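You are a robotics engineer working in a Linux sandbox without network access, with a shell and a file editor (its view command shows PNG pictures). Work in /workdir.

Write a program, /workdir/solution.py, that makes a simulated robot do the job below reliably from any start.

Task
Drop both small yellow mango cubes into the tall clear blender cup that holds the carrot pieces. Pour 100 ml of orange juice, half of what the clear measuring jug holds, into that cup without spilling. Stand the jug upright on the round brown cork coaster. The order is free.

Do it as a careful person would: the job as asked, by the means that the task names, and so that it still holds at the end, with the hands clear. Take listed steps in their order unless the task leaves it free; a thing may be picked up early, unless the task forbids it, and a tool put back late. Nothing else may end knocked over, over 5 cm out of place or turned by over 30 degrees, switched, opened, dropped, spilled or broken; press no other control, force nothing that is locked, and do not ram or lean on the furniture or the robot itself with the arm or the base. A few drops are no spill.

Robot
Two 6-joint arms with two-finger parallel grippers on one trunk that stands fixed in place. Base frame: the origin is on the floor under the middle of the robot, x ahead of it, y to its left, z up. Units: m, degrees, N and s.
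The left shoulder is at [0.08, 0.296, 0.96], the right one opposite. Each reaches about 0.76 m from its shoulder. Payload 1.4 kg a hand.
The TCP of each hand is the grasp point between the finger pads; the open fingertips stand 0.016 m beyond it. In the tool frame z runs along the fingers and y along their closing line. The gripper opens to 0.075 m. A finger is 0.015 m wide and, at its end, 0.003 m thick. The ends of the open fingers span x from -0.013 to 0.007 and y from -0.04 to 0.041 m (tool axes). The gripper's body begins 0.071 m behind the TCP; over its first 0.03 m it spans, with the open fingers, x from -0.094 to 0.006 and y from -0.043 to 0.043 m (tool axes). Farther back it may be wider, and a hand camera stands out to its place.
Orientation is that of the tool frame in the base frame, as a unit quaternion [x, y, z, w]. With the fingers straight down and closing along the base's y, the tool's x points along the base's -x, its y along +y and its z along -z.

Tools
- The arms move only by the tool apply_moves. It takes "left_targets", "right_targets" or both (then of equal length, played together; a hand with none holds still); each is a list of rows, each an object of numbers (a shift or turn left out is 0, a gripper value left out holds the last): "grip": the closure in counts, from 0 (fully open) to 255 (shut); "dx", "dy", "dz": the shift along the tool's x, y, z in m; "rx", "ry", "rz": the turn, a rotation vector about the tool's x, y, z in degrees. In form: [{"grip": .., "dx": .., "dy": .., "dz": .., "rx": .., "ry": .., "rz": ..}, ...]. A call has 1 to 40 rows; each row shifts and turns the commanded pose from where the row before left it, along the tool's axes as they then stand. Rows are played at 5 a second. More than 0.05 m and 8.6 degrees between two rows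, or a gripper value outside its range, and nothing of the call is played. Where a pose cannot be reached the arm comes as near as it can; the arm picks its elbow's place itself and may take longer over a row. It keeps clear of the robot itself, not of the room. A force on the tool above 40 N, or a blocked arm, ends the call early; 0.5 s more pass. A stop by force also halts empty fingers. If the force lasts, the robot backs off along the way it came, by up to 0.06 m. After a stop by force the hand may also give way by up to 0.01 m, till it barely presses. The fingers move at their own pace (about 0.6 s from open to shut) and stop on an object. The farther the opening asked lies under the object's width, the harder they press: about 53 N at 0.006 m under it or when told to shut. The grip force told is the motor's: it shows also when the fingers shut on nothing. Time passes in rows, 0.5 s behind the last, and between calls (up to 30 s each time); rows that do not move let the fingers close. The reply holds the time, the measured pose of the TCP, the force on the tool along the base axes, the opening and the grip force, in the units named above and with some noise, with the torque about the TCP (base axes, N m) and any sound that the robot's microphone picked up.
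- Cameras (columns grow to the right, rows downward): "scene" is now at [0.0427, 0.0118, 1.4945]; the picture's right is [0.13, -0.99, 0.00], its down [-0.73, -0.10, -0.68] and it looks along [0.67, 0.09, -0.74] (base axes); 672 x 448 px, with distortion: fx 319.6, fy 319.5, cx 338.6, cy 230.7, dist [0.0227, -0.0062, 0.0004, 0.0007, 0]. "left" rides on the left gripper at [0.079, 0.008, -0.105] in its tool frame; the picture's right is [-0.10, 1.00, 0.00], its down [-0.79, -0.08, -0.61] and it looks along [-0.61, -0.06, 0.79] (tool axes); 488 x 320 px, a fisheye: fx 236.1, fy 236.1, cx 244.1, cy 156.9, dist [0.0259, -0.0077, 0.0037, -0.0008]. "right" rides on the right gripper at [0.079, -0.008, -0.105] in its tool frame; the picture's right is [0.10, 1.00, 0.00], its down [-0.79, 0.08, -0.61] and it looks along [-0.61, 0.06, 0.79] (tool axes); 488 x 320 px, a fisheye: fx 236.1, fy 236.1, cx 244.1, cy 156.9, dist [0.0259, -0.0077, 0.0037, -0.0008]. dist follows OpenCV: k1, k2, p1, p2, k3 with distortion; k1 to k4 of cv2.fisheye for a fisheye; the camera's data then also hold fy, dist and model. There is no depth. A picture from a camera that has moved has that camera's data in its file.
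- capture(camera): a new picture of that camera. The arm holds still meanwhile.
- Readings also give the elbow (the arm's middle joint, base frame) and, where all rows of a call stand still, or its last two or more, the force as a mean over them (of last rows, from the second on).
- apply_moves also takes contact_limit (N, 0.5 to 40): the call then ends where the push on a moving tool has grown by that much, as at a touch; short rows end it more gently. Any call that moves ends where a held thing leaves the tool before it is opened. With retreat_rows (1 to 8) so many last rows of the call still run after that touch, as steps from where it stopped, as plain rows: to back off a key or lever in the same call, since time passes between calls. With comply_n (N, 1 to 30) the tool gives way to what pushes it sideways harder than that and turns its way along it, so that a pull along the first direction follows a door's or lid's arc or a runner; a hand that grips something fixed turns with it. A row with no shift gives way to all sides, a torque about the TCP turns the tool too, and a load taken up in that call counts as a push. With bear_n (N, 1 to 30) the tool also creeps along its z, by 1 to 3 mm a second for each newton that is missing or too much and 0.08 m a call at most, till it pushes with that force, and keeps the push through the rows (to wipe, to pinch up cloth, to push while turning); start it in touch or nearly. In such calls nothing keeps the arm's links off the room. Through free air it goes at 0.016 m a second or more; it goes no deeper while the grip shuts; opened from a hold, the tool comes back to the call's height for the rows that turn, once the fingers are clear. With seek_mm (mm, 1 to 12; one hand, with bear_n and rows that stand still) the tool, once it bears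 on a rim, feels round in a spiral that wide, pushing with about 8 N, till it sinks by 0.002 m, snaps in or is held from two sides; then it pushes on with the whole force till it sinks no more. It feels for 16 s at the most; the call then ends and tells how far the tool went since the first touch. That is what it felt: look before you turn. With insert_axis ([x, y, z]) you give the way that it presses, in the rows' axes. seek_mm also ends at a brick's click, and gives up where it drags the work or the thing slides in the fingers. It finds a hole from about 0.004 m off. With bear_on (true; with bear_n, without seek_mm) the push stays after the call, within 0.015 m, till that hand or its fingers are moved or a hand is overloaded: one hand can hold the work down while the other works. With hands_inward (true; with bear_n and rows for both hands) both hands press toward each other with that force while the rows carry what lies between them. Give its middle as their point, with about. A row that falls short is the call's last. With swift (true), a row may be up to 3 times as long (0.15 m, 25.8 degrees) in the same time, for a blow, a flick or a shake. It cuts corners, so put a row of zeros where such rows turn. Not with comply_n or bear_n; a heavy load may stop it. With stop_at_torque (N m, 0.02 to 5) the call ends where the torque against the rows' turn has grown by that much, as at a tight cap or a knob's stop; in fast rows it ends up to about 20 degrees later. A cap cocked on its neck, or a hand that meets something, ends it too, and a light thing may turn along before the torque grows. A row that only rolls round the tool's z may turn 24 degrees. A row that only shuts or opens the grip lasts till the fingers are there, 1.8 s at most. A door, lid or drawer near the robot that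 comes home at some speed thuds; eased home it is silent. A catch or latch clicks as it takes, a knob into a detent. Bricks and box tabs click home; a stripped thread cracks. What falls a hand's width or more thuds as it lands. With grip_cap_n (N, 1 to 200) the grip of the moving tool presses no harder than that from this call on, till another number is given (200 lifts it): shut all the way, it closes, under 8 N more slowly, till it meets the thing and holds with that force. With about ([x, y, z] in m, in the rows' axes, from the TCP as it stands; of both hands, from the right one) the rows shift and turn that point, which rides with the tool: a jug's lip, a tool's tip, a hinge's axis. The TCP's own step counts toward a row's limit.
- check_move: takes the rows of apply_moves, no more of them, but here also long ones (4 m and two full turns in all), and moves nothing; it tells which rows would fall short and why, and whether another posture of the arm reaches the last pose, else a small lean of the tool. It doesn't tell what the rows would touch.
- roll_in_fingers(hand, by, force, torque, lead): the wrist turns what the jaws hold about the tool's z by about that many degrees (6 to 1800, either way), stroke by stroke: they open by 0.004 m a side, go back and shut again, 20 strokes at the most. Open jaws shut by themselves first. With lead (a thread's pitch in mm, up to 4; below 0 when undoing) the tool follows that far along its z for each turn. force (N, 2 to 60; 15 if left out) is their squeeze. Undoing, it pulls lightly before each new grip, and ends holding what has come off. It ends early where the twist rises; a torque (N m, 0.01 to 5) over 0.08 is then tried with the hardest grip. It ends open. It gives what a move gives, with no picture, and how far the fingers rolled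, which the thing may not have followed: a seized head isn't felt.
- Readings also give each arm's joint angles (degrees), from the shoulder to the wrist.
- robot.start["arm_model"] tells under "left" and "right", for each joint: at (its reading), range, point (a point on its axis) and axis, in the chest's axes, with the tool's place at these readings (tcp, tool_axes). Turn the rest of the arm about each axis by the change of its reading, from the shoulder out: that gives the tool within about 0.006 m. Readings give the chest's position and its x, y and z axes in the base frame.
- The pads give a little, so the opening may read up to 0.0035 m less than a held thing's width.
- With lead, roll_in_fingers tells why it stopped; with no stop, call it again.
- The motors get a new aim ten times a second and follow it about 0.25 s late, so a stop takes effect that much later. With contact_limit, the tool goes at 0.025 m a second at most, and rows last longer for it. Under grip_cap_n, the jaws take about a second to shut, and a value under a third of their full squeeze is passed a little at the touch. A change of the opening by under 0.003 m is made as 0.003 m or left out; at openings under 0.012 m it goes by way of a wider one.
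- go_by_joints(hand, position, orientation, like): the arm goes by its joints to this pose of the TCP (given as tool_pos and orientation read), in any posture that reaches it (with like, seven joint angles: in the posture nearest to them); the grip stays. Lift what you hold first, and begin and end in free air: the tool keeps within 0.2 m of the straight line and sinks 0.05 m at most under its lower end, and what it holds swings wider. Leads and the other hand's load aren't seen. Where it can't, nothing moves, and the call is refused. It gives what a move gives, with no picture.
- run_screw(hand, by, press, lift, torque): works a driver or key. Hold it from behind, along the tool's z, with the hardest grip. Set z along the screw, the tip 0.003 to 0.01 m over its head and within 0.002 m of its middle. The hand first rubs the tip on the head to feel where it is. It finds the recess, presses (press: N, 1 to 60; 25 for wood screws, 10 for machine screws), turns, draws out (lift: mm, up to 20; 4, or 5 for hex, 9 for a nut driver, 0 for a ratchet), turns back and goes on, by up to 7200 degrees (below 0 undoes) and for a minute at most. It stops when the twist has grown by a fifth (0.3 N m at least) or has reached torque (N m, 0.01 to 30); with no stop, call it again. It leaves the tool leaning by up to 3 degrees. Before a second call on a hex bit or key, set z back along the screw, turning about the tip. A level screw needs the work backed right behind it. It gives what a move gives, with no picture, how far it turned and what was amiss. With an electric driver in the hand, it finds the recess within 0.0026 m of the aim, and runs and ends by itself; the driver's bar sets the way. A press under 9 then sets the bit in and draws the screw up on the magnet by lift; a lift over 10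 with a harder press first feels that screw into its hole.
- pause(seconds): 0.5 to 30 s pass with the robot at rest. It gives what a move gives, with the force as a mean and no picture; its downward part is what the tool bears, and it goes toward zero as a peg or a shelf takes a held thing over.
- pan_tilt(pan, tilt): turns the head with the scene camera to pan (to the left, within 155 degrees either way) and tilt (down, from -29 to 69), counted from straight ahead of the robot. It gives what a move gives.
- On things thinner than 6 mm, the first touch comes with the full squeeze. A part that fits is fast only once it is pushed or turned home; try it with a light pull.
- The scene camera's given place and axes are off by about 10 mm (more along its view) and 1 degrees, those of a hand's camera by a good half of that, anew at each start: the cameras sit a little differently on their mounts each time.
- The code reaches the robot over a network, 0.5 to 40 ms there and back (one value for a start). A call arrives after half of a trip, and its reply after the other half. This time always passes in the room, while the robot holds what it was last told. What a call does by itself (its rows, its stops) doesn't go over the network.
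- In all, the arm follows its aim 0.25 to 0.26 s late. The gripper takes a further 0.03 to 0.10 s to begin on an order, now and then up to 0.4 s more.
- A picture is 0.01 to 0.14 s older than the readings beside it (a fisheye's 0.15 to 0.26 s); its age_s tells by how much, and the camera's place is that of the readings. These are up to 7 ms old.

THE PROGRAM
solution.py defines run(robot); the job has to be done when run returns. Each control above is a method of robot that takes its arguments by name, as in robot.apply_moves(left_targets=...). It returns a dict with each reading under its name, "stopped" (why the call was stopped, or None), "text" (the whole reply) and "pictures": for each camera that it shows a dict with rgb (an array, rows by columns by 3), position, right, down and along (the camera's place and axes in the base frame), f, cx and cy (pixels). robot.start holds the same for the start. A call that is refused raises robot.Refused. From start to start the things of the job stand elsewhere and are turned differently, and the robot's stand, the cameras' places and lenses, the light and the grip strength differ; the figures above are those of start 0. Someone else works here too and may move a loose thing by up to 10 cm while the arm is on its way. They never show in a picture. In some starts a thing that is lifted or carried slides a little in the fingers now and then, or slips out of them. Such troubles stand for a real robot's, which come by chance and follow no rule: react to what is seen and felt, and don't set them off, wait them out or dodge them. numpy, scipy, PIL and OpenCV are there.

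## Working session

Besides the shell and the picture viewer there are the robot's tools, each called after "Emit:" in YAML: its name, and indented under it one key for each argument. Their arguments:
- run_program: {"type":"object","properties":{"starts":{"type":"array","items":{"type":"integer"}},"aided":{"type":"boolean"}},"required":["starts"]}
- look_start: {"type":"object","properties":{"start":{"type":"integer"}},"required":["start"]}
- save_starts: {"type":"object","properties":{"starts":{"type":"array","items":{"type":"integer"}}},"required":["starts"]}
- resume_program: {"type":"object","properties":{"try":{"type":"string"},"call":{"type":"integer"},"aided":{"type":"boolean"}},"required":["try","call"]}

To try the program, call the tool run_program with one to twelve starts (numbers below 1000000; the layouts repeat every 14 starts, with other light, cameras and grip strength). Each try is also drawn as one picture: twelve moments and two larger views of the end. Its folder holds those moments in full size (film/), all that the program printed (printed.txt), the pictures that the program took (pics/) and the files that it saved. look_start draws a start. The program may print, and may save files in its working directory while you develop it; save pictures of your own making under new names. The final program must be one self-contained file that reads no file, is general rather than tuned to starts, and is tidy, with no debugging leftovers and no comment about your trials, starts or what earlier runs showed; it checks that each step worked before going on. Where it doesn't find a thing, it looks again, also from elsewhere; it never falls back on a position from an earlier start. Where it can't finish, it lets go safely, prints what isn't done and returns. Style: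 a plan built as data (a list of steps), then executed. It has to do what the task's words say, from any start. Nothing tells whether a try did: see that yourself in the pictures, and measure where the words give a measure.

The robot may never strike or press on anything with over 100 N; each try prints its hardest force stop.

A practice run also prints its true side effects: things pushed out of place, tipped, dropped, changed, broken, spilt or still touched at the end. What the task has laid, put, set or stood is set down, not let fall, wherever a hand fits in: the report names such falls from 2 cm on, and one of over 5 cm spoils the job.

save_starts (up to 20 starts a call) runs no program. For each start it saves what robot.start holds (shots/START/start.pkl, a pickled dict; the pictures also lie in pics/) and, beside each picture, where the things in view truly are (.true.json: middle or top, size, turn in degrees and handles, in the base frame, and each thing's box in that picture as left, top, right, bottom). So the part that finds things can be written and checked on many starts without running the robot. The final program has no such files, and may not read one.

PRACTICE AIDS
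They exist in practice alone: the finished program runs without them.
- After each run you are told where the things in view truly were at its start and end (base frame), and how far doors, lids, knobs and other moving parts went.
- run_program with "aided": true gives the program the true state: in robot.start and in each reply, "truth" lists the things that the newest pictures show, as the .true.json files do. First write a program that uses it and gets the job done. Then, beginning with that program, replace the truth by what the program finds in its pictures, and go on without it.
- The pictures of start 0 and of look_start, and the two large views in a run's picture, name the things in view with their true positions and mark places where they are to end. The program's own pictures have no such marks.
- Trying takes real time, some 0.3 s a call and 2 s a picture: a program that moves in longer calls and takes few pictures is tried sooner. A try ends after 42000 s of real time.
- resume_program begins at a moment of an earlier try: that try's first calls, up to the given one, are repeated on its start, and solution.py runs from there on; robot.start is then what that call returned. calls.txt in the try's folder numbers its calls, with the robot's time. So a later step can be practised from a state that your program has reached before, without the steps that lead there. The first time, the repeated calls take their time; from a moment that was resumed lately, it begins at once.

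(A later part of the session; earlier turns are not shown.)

```bash
cd /workdir/dev; wc -l parts/*.py; cat parts/10_head.py parts/20_view.py
```

```text
  163 parts/10_head.py
  214 parts/20_view.py
  264 parts/30_find.py
  220 parts/40_arm.py
  649 parts/50_job.py
   34 parts/60_plan.py
 1544 total
"""Drop the mango cubes into the blender cup, pour in 100 ml of juice, stand the jug on the coaster.

The head camera's picture of the speckled counter serves as a map. Each hand picture is matched to
it, which tells where that hand truly is. All places below are in the frame of that map.
"""
import heapq
import itertools
import re
from collections import namedtuple
from contextlib import suppress

import cv2
import numpy as np
from numpy.linalg import inv, norm
from scipy import ndimage
from scipy.optimize import brentq, least_squares
from scipy.spatial.transform import Rotation

UP = np.array([0., 0., 1.])
TABLE = .9
BOARD = TABLE + .021
COASTER_R, COASTER_H = .05, .006
CUP_R, CUP_H = .044, .19
JUG_H, JUG_FLOOR = .145, .0037
LIP = np.array([-.068, 0, JUG_H])       # the jug's frame: origin under its middle, x toward the handle
CUBE = .022
POUR_ML = 100


class Trouble(Exception):
    """A step did not work out."""


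# ---------------------------------------------------------------- geometry

def rot(v):
    return cv2.Rodrigues(np.asarray(v, float))[0]


def spin(axis, degrees):
    return rot(np.asarray(axis, float) * np.radians(degrees))


def toward(degrees):
    a = np.radians(degrees)
    return np.stack([np.cos(a), np.sin(a), 0 * a], -1)


def bearing(v):
    return np.degrees(np.arctan2(v[1], v[0]))


def wrap(degrees):
    return (degrees + 180) % 360 - 180


def at(p, z):
    return np.array([p[0], p[1], z])


def pose(R, p):
    T = np.eye(4)
    T[:3, :3], T[:3, 3] = R, p
    return T


def aim(heading, pitch):
    """Tool axes with the fingers toward a heading, pitched below level, closing horizontally."""
    return spin(UP, heading) @ spin([0, 1, 0], pitch + 90)


def put(T, X):
    return np.asarray(X) @ T[:3, :3].T + T[:3, 3]


def shifted(T, d):
    return pose(T[:3, :3], T[:3, 3] + d)


def nudged(T, v):
    return pose(rot(v[3:]) @ T[:3, :3], T[:3, 3] + v[:3])


def gap(A, B):
    """The nudge that takes pose B to pose A."""
    return np.r_[A[:3, 3] - B[:3, 3], Rotation.from_matrix(A[:3, :3] @ B[:3, :3].T).as_rotvec()]


def line(A, B, step=.015, turn=5.):
    """Evenly spaced poses after A, up to B."""
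    d = gap(B, A)
    n = int(max(norm(d[:3]) / step, np.degrees(norm(d[3:])) / turn)) + 1
    part = np.arange(1, n + 1)[:, None] / n * d
    out = np.tile(A, (n, 1, 1))
    out[:, :3, :3] = Rotation.from_rotvec(part[:, 3:]).as_matrix() @ A[:3, :3]
    out[:, :3, 3] += part[:, :3]
    return out


def ring(r, z, n=48):
    return r * toward(np.arange(n) * 360 / n) + z * UP


def jug_r(z):
    """The jug's inner radius at a height over its foot."""
    return .0474 + .074 * z


class Kinematics:
    """One arm in closed form. Angles: swing, shoulder, elbow, wrist pitch, wrist yaw, roll."""

    def __init__(self, start, side):
        model, chest = start['arm_model'][side], np.array(start['chest position'])
        point, axis, now = np.array(model['point']) + chest, np.array(model['axis']), np.radians(model['at'])
        centre = point[5] + axis[5] * (axis[5] @ (point[6] - point[5]))
        self.base = at(point[0], point[1, 2])
        self.out = norm(point[1] - self.base)
        self.links = norm([point[3] - point[1], point[4] - point[3], centre - point[4]], axis=1)
        self.crook = np.arccos((point[4, 2] - point[3, 2]) / self.links[1]) - now[1] - now[3]
        self.wrist = np.array(model['tool_axes']) @ (centre - model['tcp'] - chest)
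        limits = np.radians(model['range'])
        limits[0] = np.sort(limits[0] * axis[0, 2])
        limits[5] -= np.pi / 2
        self.low, self.high = limits[[0, 1, 3, 4, 5, 6]].T

    def solve(self, T, offset=np.zeros(6)):
        """Joint angles for tool poses, and the degrees left to the nearest limit if they read less by an offset."""
        R, (upper, fore, link) = T[..., :3, :3], self.links
        W = T[..., :3, 3] + R @ self.wrist - self.base
        swing = np.arctan2(W[..., 1], W[..., 0])
        c, s = np.cos(swing)[..., None], np.sin(swing)[..., None]
        ahead, left = c * R[..., 0, :] + s * R[..., 1, :], c * R[..., 1, :] - s * R[..., 0, :]
        lean = np.arctan2(-R[..., 2, 2], ahead[..., 2]) + np.pi / 2
        r = np.hypot(W[..., 0], W[..., 1]) - self.out - link * np.sin(lean)
        z = W[..., 2] - link * np.cos(lean)
        bend = np.arccos(np.clip((r * r + z * z - upper ** 2 - fore ** 2) / (2 * upper * fore), -1, 1))
        shoulder = np.arctan2(r, z) - np.arctan2(fore * np.sin(bend), upper + fore * np.cos(bend))
        elbow = bend - self.crook
        q = np.stack([swing, shoulder, elbow, lean - shoulder - elbow, np.arcsin(np.clip(left[..., 2], -1, 1)),
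                      np.arctan2(left[..., 0], left[..., 1])], -1)
        room = np.degrees(np.minimum(q - offset - self.low, self.high - q + offset).min(-1))
        return q, np.minimum(room, np.degrees(bend - max(offset[2], 0)) - 12)

    def tool(self, q):
        Z, lean = rot(UP * q[0]), np.array([q[1], q[1] + q[2] + self.crook, q[1] + q[2] + q[3]])
        W = self.base + Z @ [self.out + self.links @ np.sin(lean), 0, self.links @ np.cos(lean)]
        R = Z @ rot([0, lean[2], 0]) @ rot([-q[4], 0, 0]) @ rot(UP * q[5])
        return pose(R, W - R @ self.wrist)

    def forearm(self, q):
        """Points from the elbow to the wrist."""
        a, b = q[..., 1, None], q[..., 1, None] + q[..., 2, None] + self.crook
        run = np.linspace(0, self.links[1], 4)
        r = self.out + self.links[0] * np.sin(a) + run * np.sin(b)
        z = self.links[0] * np.cos(a) + run * np.cos(b)
        return self.base + np.stack([r * np.cos(q[..., 0, None]), r * np.sin(q[..., 0, None]), z], -1)

    def jacobian(self, T):
        q = self.solve(T)[0]
        here = self.tool(q)
        return np.array([gap(self.tool(q + d), here) for d in 1e-4 * np.eye(6)]).T / 1e-4


# ---------------------------------------------------------------- pictures and the map

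CELL = .002
GRID = np.stack(np.broadcast_arrays(np.arange(.24, 1.1, CELL)[:, None], np.arange(-.8, .9, CELL), TABLE), -1)


def blur(image, sigma):
    return cv2.GaussianBlur(image, (0, 0), sigma)


def sample(image, uv):
    uv = np.asarray(uv, np.float32)
    out = cv2.remap(image, uv.reshape(-1, uv.shape[-2], 2), None, cv2.INTER_LINEAR)
    return out.reshape(uv.shape[:-1] + image.shape[2:])


def hit(T, rays, z=TABLE):
    d = rays @ T[:3, :3].T
    return T[:3, 3] + d * ((z - T[2, 3]) / np.minimum(d[:, 2], -1e-3))[:, None]


class View:
    """A picture with its lens, the camera pose that was told, and the pose T that was found."""

    def __init__(self, picture):
        self.rgb = np.asarray(picture['rgb'], np.float32)
        self.fisheye = picture.get('model') == 'fisheye'
        self.f = np.array([picture['f'], picture.get('fy', picture['f'])])
        self.c = np.array([picture['cx'], picture['cy']])
        self.dist = np.array(picture.get('dist', np.zeros(5)), float)
        axes = np.array([picture['right'], picture['down'], picture['along']]).T
        self.told = pose(Rotation.from_matrix(axes).as_matrix(), picture['position'])
        self.T = self.told.copy()
        self.ties = None
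        soft = blur(self.rgb, 1.5)
        grey = np.ptp(soft, axis=2) / (soft.max(2) + 20) < .27
        dark = ndimage.binary_opening((soft.max(2) < 72) & grey, np.ones((9, 9)))
        self.hidden = ndimage.maximum_filter(dark, 7).astype(np.float32)        # by the robot's hands
        self.stone = ndimage.minimum_filter(grey & ~dark, 5).astype(np.float32)
        cast = self.rgb[self.stone > 0].sum(0) + 1
        self.rgb = self.rgb * (cast.mean() / cast)
        r, g, b = np.moveaxis(blur(self.rgb, .6), 2, 0)
        light = (r + g + b) / 3 + 20
        self.warm = (r - b) / light                 # high on juice, cork, wood and fruit
        self.tint = ((r + b) / 2 - g) / light       # purple and red are above 0, green and yellow below

    def pixels(self, X, T=None):
        T, d = self.T if T is None else T, self.dist
        x, y, z = np.moveaxis((np.asarray(X) - T[:3, 3]) @ T[:3, :3], -1, 0)
        if self.fisheye:
            r = np.hypot(x, y) + 1e-9
            a = np.minimum(np.arctan2(r, z), 1.5)
            k = a * np.polyval([*d[::-1], 1], a * a) / r
            return np.stack([x * k, y * k], -1) * self.f + self.c
        z = np.maximum(z, .5 * np.hypot(x, y) + 1e-9)
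        x, y = x / z, y / z
        b = x * x + y * y
        k = np.polyval([d[4], d[1], d[0], 1], b) + 2 * (d[2] * y + d[3] * x)
        return np.stack([x * k + d[3] * b, y * k + d[2] * b], -1) * self.f + self.c

    def rays(self, uv):
        K = np.array([[self.f[0], 0, self.c[0]], [0, self.f[1], self.c[1]], [0, 0, 1]])
        flat = (cv2.fisheye if self.fisheye else cv2).undistortPoints(
            np.asarray(uv, float).reshape(-1, 1, 2), K, self.dist).reshape(-1, 2)
        d = np.c_[flat, np.ones(len(flat))]
        return d / norm(d, axis=1)[:, None]

    def plan(self, image, z=TABLE):
        """An image of this view as seen from above, for things at height z."""
        return sample(image, self.pixels(GRID + (z - TABLE) * UP))

    def grain(self):
        """The counter's speckles as seen from above, and where they show."""
        uv, d = self.pixels(GRID), GRID - self.T[:3, 3]
        sharp = (d * d).sum(-1) < -.009 * d[..., 2] * self.f[0]
        seen = ((sample(self.stone, uv) > .9) & sharp).astype(np.float32)
        g = sample(self.rgb.mean(2), uv) * seen
        g = (blur(g, 1.1) / (blur(seen, 1.1) + 1e-4) - blur(g, 4) / (blur(seen, 4) + 1e-4)) * seen
        return g / np.sqrt(blur(g * g, 8) + 4), seen


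def peak_offset(before, top, after):
    return .5 * (after - before) / np.maximum(2 * top - before - after, 1e-9)


def match_grain(ours, theirs, reach, least, half=12):
    """Pairs of counter points at which two plans show the same speckles."""
    size = 2 * half + 1
    cells = np.argwhere(cv2.blur(ours[1] * theirs[1], (size, size))[::6, ::6] > .8) * 6
    A, B, pairs = np.pad(ours[0], half), np.pad(theirs[0], reach + half), []
    for i, j in cells[::len(cells) // 500 + 1]:
        patch, area = A[i:i + size, j:j + size], B[i:i + size + 2 * reach, j:j + size + 2 * reach]
        score = cv2.matchTemplate(area, patch, cv2.TM_CCORR)
        _, top, _, (x, y) = cv2.minMaxLoc(score)
        if top > least * norm(patch) * norm(area[y:y + size, x:x + size]) and 0 < min(x, y) and max(x, y) < 2 * reach:
            move = [y + peak_offset(*score[y - 1:y + 2, x]) - reach, x + peak_offset(*score[y, x - 1:x + 2]) - reach, 0]
            pairs.append([GRID[i, j], GRID[i, j] + CELL * np.array(move)])
    return np.array(pairs).reshape(-1, 2, 3)


class Map:
    """The counter as one picture shows it."""

    def __init__(self, view):
        self.view, self.grain = view, view.grain()

    def locate(self, view):
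        """Correct a view's pose by its speckles; False, with the pose left as it was, if too few agree."""
        guess = view.T
        side = np.cross(UP, guess[:3, 2])
        for rise, nod in (0, 0), (0, .05), (0, -.05), (-.012, 0), (.012, 0), (0, .1), (0, -.1):
            view.T = nudged(guess, np.r_[rise * UP, nod * side / norm(side)])
            if all(self._refine(view, guess, reach) for reach in (20, 8, 3, 2)):
                return True
        view.T, view.ties = guess, None
        return False

    def _refine(self, view, guess, reach):
        pairs = match_grain(view.grain(), self.grain, reach, .45 if reach > 3 else .55)
        if len(pairs) >= 12 and reach > 3:
            pairs = pairs[cv2.findHomography(pairs[:, 0, :2], pairs[:, 1, :2], cv2.RANSAC, .003)[1].ravel() > 0]
        if len(pairs) < 12:
            return False
        rays, spread = view.rays(view.pixels(pairs[:, 0])), np.repeat([.0075, .035], 3)

        def misfit(x):
            d = put(inv(nudged(guess, x)), pairs[:, 1])
            far = norm(d, axis=1)[:, None]
            return np.r_[((d - rays * far) / (.0004 + .001 * far)).ravel(), x / spread]

        fit = least_squares(misfit, gap(view.T, guess), loss='cauchy', f_scale=2, x_scale=spread)
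        good = norm(fit.fun[:-6].reshape(-1, 3), axis=1) < 2.5
        view.T = nudged(guess, fit.x)
        view.ties = rays[good], self.view.rays(self.view.pixels(pairs[:, 1]))[good]
        return reach > 3 or good.sum() > max(40, .6 * len(good))

    def level(self, views):
        """Correct the map's own camera pose, so that all views agree on one flat counter."""
        views = [v for v in views if v.ties]
        noise = [.001 + .0004 / norm(hit(self.view.T, v.ties[1]) - v.T[:3, 3], axis=1)[:, None] for v in views]

        def misfit(x):
            eye, out = nudged(self.view.told, x[:6]), [x[:6] / np.repeat([.008, .012], 3)]
            for v, y, sigma in zip(views, x[6:].reshape(-1, 6), noise):
                d = put(inv(nudged(v.told, y)), hit(eye, v.ties[1]))
                out += [((d / norm(d, axis=1)[:, None] - v.ties[0]) / sigma).ravel(), y / np.repeat([.008, .05], 3)]
            return np.concatenate(out)

        fit = least_squares(misfit, np.concatenate([gap(v.T, v.told) for v in [self.view] + views]))
        for v, y in zip([self.view] + views, fit.x.reshape(-1, 6)):
            v.T = nudged(v.told, y)
        self.grain = self.view.grain()


def find_mount(views, told, opening):
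    """A hand camera's pose in the tool frame, from the outline of the open fingers."""
    points, outward = [], []
    for side in 1, -1:
        y = side * opening / 2
        points += [np.linspace([.0065, y + side * .0075, -.005], [.0065, y + side * .0225, -.047], 20),
                   np.linspace([-.001, y, .0095], [-.028, y, -.0185], 20)]
        outward += [[0, side, 0]] * 20 + [[0, -side, 0]] * 20
    points, outward, shift = np.concatenate(points), np.array(outward), np.zeros(3)
    light = np.mean([np.log(np.clip(v.rgb.max(2), 30, 130)) for v in views], 0)
    for step, n in (.002, 9), (.001, 3), (.0003, 4):
        grid = np.mgrid[-n:n + 1, -n:n + 1, -n:n + 1].reshape(3, -1).T * [step, step, 2 * step]
        tries, image = shift + grid @ told[:3, :3].T, blur(light, max(.6, step * 1000))
        outside, inside = (sample(image, views[0].pixels(points + k * outward - tries[:, None], told))
                           for k in (max(step, .0006), -max(step, .0006)))
        shift = tries[(outside - inside).mean(1).argmax()]
    return shifted(told, shift)


def find_edges(view, image, uv, reach, least, n=80):
    """Where an image falls off near the outline of these pixels: the points and their outward normals."""
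    hull = cv2.convexHull(uv.astype(np.float32))[:, 0].astype(float)
    side = np.roll(hull, -1, 0) - hull
    run = np.r_[0, np.cumsum(norm(side, axis=1))]
    along = (np.arange(n) + .5) * run[-1] / n
    i = np.searchsorted(run, along) - 1
    tangent = side[i] / norm(side[i], axis=1)[:, None]
    point, normal = hull[i] + tangent * (along - run[i])[:, None], tangent[:, ::-1] * [1, -1]
    out = np.arange(-reach - 1, reach + 1.01, .5)
    profile = np.mean([sample(image, (point + k * tangent)[:, None] + normal[:, None] * out[:, None])
                       for k in (-1, 0, 1)], 0)
    fall = -2 * ndimage.gaussian_filter1d(profile, 2, axis=1, order=1, mode='nearest')
    k = fall[:, 2:-2].argmax(1) + 2
    before, top, after = (fall[np.arange(n), k + j] for j in (-1, 0, 1))
    edge = point + normal * (out[k] + .5 * peak_offset(before, top, after))[:, None]
    ok = (top > least) & (top >= before) & (top >= after)
    ok &= (edge > 3).all(1) & (edge < np.array(image.shape[::-1]) - 4).all(1)
    ok &= sample(view.hidden, edge) == 0
    return edge[ok], normal[ok]


def fit_outline(sights, shape, guess, spread, reaches=(8, 4, 2.5), least=.03):
    """Fit a convex shape to its outline in (view, image) pairs: its parameters, and the share of outline seen."""
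    guess, spread = np.array(guess, float), np.array(spread, float)

    def pixels_off(y):
        X = shape(y)
        return np.concatenate([(view.pixels(X) @ n.T).max(0) - (e * n).sum(1) for view, e, n in edges])

    def misfit(y):
        off = 5 * pixels_off(y) / reach
        return np.r_[np.sign(off) * np.sqrt(np.log1p(off ** 2)) * reach / 5, .7 * (y - guess) / spread]

    x = guess
    for reach in reaches:
        edges = [(view, *find_edges(view, image, view.pixels(shape(x)), reach, least)) for view, image in sights]
        x = least_squares(misfit, x, x_scale=spread).x
    return x, (np.abs(pixels_off(x)) < 1).sum() / 80 / len(sights)
```

```bash
cd /workdir/dev; cat parts/40_arm.py
```

```text
# ---------------------------------------------------------------- the arms

HAND = np.array([[-.002, .02, .002, .012], [-.002, -.02, .002, .012], [-.017, .028, -.03, .024],
                 [-.017, -.028, -.03, .024], [-.02, .03, -.068, .03], [-.02, -.03, -.068, .03],
                 [-.068, .03, -.07, .03], [-.068, -.03, -.07, .03], [-.044, 0, -.115, .045],
                 [-.044, 0, -.166, .05], [-.1, 0, -.166, .04], [.035, 0, -.125, .015],
                 [.087, 0, -.115, .026]])       # balls (x, y, z, r) round fingers, wrist and, last, the camera
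PINCH = .046                        # the opening with which the fingers come down round a mango cube
EDGES = [np.linspace(a, b, 8) for y in (PINCH / 2, CUBE / 2) for a, b in (
    ([.003, y, .016], [.0065, y + .028, -.062]), ([0, y, .012], [-.083, y, -.071]),
    ([-.094, 0, -.071], [-.094, .043, -.071]), ([-.094, .043, -.071], [.0065, y + .028, -.062]))]
SLIM_HAND = np.r_[[[x, side * y, z, 0] for x, y, z in np.concatenate(EDGES) for side in (1, -1)],
                  HAND[8:] + [0, 0, 0, .008]]   # the same, with the very edges of the fingers and the gripper's body
TIP = np.array([.006, 0, .016])     # the lowest point of the fingers when they point down and ahead
JUG_BALLS = np.array([[0, 0, .055, .055], [0, 0, .105, .064], [.088, 0, .05, .02], [.088, 0, .11, .02],
                      [-.058, 0, .135, .014]])
GIVE = np.radians([0, 2.2, 3.8, 17, 17, 15])    # how far each joint yields to the full jug, per metre of lever
ROOM, CLEAR = 4, .025                           # degrees kept from joint limits, metres kept from things


class Arm:
    """One arm: takes poses in the map's frame and allows for how far it truly lies from its readings."""

    def __init__(self, job, side):
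        self.job, self.side, self.kin = job, side, Kinematics(job.reading, side)
        self.sign = 1 if side == 'left' else -1
        self.command = self.goal = self.read()
        self.mount = self.told_mount = inv(self.command) @ View(job.reading['pictures'][side]).told
        self.bias = np.zeros(12)        # six joint offsets, then a shift and a turn of the tool
        self.doubt = np.diag(np.repeat([.035, .008, .012], [6, 3, 3]) ** 2)
        self.cube = None                # the tool pose at which it took the cube that it holds
        self.jug = None                 # the jug's pose in the tool frame while this hand has it
        self.load = 0.                  # the weight that it bears, in full jugs
        self.trim = np.zeros(6)         # what settling has added to the joints' aims
        self.home = pose(aim(-10 * self.sign, 56), [.24, .47 * self.sign, 1.11])

    def sense(self, name):
        return np.array(self.job.reading[f'{self.side}_{name}'])

    def read(self):
        return pose(Rotation.from_quat(self.sense('orientation')).as_matrix(), self.sense('tool_pos'))

    def _effect(self, T):
        return np.c_[self.kin.jacobian(T), np.eye(6)]

    def where(self):
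        T = self.read()
        return nudged(T, self._effect(T) @ self.bias)

    def as_read(self, T):
        return nudged(T, -self._effect(nudged(T, -self._effect(T) @ self.bias)) @ self.bias)

    def is_home(self):
        return norm(gap(self.where(), self.home)[:3]) < .04

    def snap(self):
        view = View(self.job.robot.capture(camera=self.side)['pictures'][self.side])
        view.read = view.told @ inv(self.told_mount)
        return view

    def place(self, view):
        """Give a picture of this hand its true pose, as far as the map shows it."""
        view.told = view.read @ self.mount
        view.T = nudged(view.read, self._effect(view.read) @ self.bias) @ self.mount
        return self.job.map.locate(view)

    def learn(self, view):
        """Update the bias from a located picture (a Kalman step)."""
        H = self._effect(view.read)
        P = self.doubt + np.diag(np.repeat([.007, .001, .002], [6, 3, 3]) ** 2)
        gain = P @ H.T @ inv(H @ P @ H.T + np.diag(np.repeat([.0003, .001], 3) ** 2))
        self.bias = self.bias + gain @ (gap(view.T @ inv(self.mount), view.read) - H @ self.bias)
        self.doubt = P - gain @ H @ P

    def look(self):
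        view = self.snap()
        if self.place(view):
            self.learn(view)
        return view

    def _send(self, rows, aims, **options):
        """Play rows that lead through these aims, and keep track of the command if they end early."""
        reply = self.job.reading = self.job.robot.apply_moves(**{f'{self.side}_targets': rows}, **options)
        short = re.search(r'row (\d+):.*?short by ([\d.]+) m and ([\d.]+)', reply['text'])
        self.command, now = aims[-1], self.read()
        if reply['stopped']:
            self.command = now
        elif short:
            T = aims[int(short[1]) - 1]
            self.command = pose((now if float(short[3]) else T)[:3, :3], (now if float(short[2]) else T)[:3, 3])
        else:
            return
        self.goal, self.trim = self.where(), np.zeros(6)
        raise Trouble(reply['stopped'] or f'the {self.side} arm fell short')

    def _aim_for(self, T):
        """The command that brings the tool to T, against the sag under its load."""
        T = self.as_read(T)
        q = self.kin.solve(T)[0] + self.trim
        if self.load:
            lever = T[:3, :3] @ put(self.jug, .045 * UP)
            q = q + self.load * GIVE * (self.kin.jacobian(T).T @ np.r_[UP, np.cross(lever, UP)])
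        q[2] = max(q[2], np.radians(9) - self.kin.crook)
        return self.kin.tool(np.clip(q, self.kin.low + .01, self.kin.high - .01))

    def follow(self, poses, step=.03, turn=7., rest=0):
        """Go through these poses in straight lines, easing in and out, by at most step and turn a row."""
        path = np.concatenate([line(A, B) for A, B in zip([self.goal] + list(poses), poses)])
        aims = [self.command] + [self._aim_for(T) for T in path]
        hops = np.array([gap(B, A) for A, B in zip(aims, aims[1:])])
        run = np.r_[0, np.cumsum(np.maximum(norm(hops[:, :3], axis=1) / step,
                                            np.degrees(norm(hops[:, 3:], axis=1)) / turn) + 1e-9)]
        count = int(run[-1]) + 3
        pace = np.minimum(np.minimum(np.arange(count), np.arange(count)[::-1]) + 1, 3)
        places = np.interp(np.cumsum(pace) / pace.sum() * run[-1], run, np.arange(len(run))) * (1 - 1e-9)
        aims = [nudged(aims[int(k)], hops[int(k)] * (k % 1)) for k in np.r_[places, [places[-1]] * rest]]
        steps = [gap(inv(A) @ B, np.eye(4)) for A, B in zip([self.command] + aims, aims)]
        rows = [dict(zip(('dx', 'dy', 'dz', 'rx', 'ry', 'rz'), np.r_[d[:3], np.degrees(d[3:])].tolist())) for d in steps]
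        for i in range(0, len(rows), 40):
            self._send(rows[i:i + 40], aims[i:i + 40])
        self.goal = path[-1]

    def settle(self, T, within=.0018):
        """Go to T, and push on against the joints' friction and sag until the tool is there."""
        most = .024 + .04 * self.load
        self.follow([T], .01, 3)
        for _ in range(3):
            off = gap(self.as_read(T), self.read())
            if norm(off[:3]) < within and norm(off[3:]) < 7 * within:
                break
            lag = self.kin.solve(self.as_read(T))[0] - self.kin.solve(self.read())[0]
            self.trim = np.clip(self.trim + .9 * lag, -most, most)
            self.follow([T], .01, 3)

    def grip(self, opening, force=200):
        if not opening or abs(self.sense('opening') - opening) > .004:
            with suppress(Trouble):
                self._send([{'grip': round(255 * (1 - opening / .075))}, {'dz': 0.}], [self.command] * 2, grip_cap_n=force)
        if opening and self.sense('opening') < opening - .006:
            raise Trouble(f'the {self.side} fingers did not open')
        return float(self.sense('opening'))

    def shut(self):
        """Close the empty fingers, so that they hide less of the camera's view."""
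        if self.sense('opening') > .003:
            self.grip(0, 10)

    def balls(self, T, jug=None, hand=HAND):
        """Balls round the hand, what it holds and the forearm, at tool poses: their middles and radii."""
        own = hand if jug is None else np.r_[hand, np.c_[put(jug, JUG_BALLS[:, :3]), JUG_BALLS[:, 3]]]
        middles = own[:, :3] @ np.swapaxes(T[..., :3, :3], -1, -2) + T[..., None, :3, 3]
        return np.concatenate([middles, self.kin.forearm(self.kin.solve(T)[0])], -2), np.r_[own[:, 3], [.05] * 4]

    def room(self, T):
        """The degrees left to the nearest joint limit at tool poses."""
        T = np.array(T)
        T[..., :3, 3] -= self.bias[6:9]
        T[..., :3, :3] = rot(-self.bias[9:]) @ T[..., :3, :3]
        return self.kin.solve(T, self.bias[:6])[1]

    def stand_off(self, T, away, high):
        """A pose so far behind and above T, with the fingers raised as far as the arm's reach demands."""
        ahead = bearing(T[:3, 2])
        poses = np.array([pose(spin(toward(ahead - 90), up) @ T[:3, :3], T[:3, 3] + high * UP - away * toward(ahead))
                          for up in range(30)])
        return poses[np.minimum(self.room(poses), ROOM + 1).argmax()]

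    def clearance(self, T, jug=None):
        other = self.job.other(self)
        balls = self.balls(T, jug)
        return np.minimum(self.job.clearance(*balls), balls_apart(*balls, *other.balls(other.where(), other.jug)))

    def route(self, goal):
        """The poses of a short clear way to the goal (A* over a lattice); a held jug stays upright."""
        nodes = [self.goal, goal]
        for T, back, rise in itertools.product(nodes[:2], (0, .05, .12), (0, .04, .1)):
            nodes.append(shifted(T, rise * UP - back * toward(bearing(T[:3, 2]))))
        for swing, far, z in itertools.product(range(-75, 76, 15), (.28, .38, .48, .56), (1.02, 1.07, 1.125, 1.18)):
            turns = [aim(swing, 20), aim(swing, 45)] if self.jug is None else \
                [spin(UP, swing + off - bearing(goal[:3, 2])) @ goal[:3, :3] for off in (-30, 0, 30)]
            nodes += [pose(R, at(self.kin.base + far * toward(swing), z)) for R in turns]
        nodes = np.array(nodes)
        room, clear = self.room(nodes), self.clearance(nodes, self.jug)

        def allowed(poses):
            """Near the two ends, as little leeway will do as they have themselves."""
            away = norm(poses[:, None, :3, 3] - nodes[:2, :3, 3], axis=-1)
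            need = np.minimum(CLEAR, (clear[:2] - .004 + .2 * away).min(1))
            return (self.room(poses) > min(ROOM, *room[:2] - 1)) & (self.clearance(poses, self.jug) > need)

        def length(a, b):
            d = gap(nodes[a], nodes[b])
            return norm(d[:3]) + .1 * norm(d[3:]) + .03

        usable, done, queue = np.flatnonzero(allowed(nodes)), set(), [(0, 0, [0])]
        while queue:
            _, spent, way = heapq.heappop(queue)
            if way[-1] in done or len(way) > 1 and not allowed(line(nodes[way[-2]], nodes[way[-1]])).all():
                continue
            if way[-1] == 1:
                return nodes[way[1:]]
            done.add(way[-1])
            for i in set(usable) - done:
                cost = spent + length(way[-1], i)
                heapq.heappush(queue, (cost + (i != 1) * length(i, 1), cost, way + [i]))
        raise Trouble(f'the {self.side} arm has no clear way')

    def travel(self, goal):
        self.trim = np.zeros(6)
        self.follow(self.route(goal), *((.03, 7) if self.jug is None else (.018, 5)))

    def carry(self, jug):
        self.travel(jug @ inv(self.jug))


def balls_apart(middles, radii, others, their_radii):
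    """The least gap between each set of balls and one other set."""
    return (norm(middles[..., None, :] - others, axis=-1) - radii[:, None] - their_radii).min((-1, -2))
```

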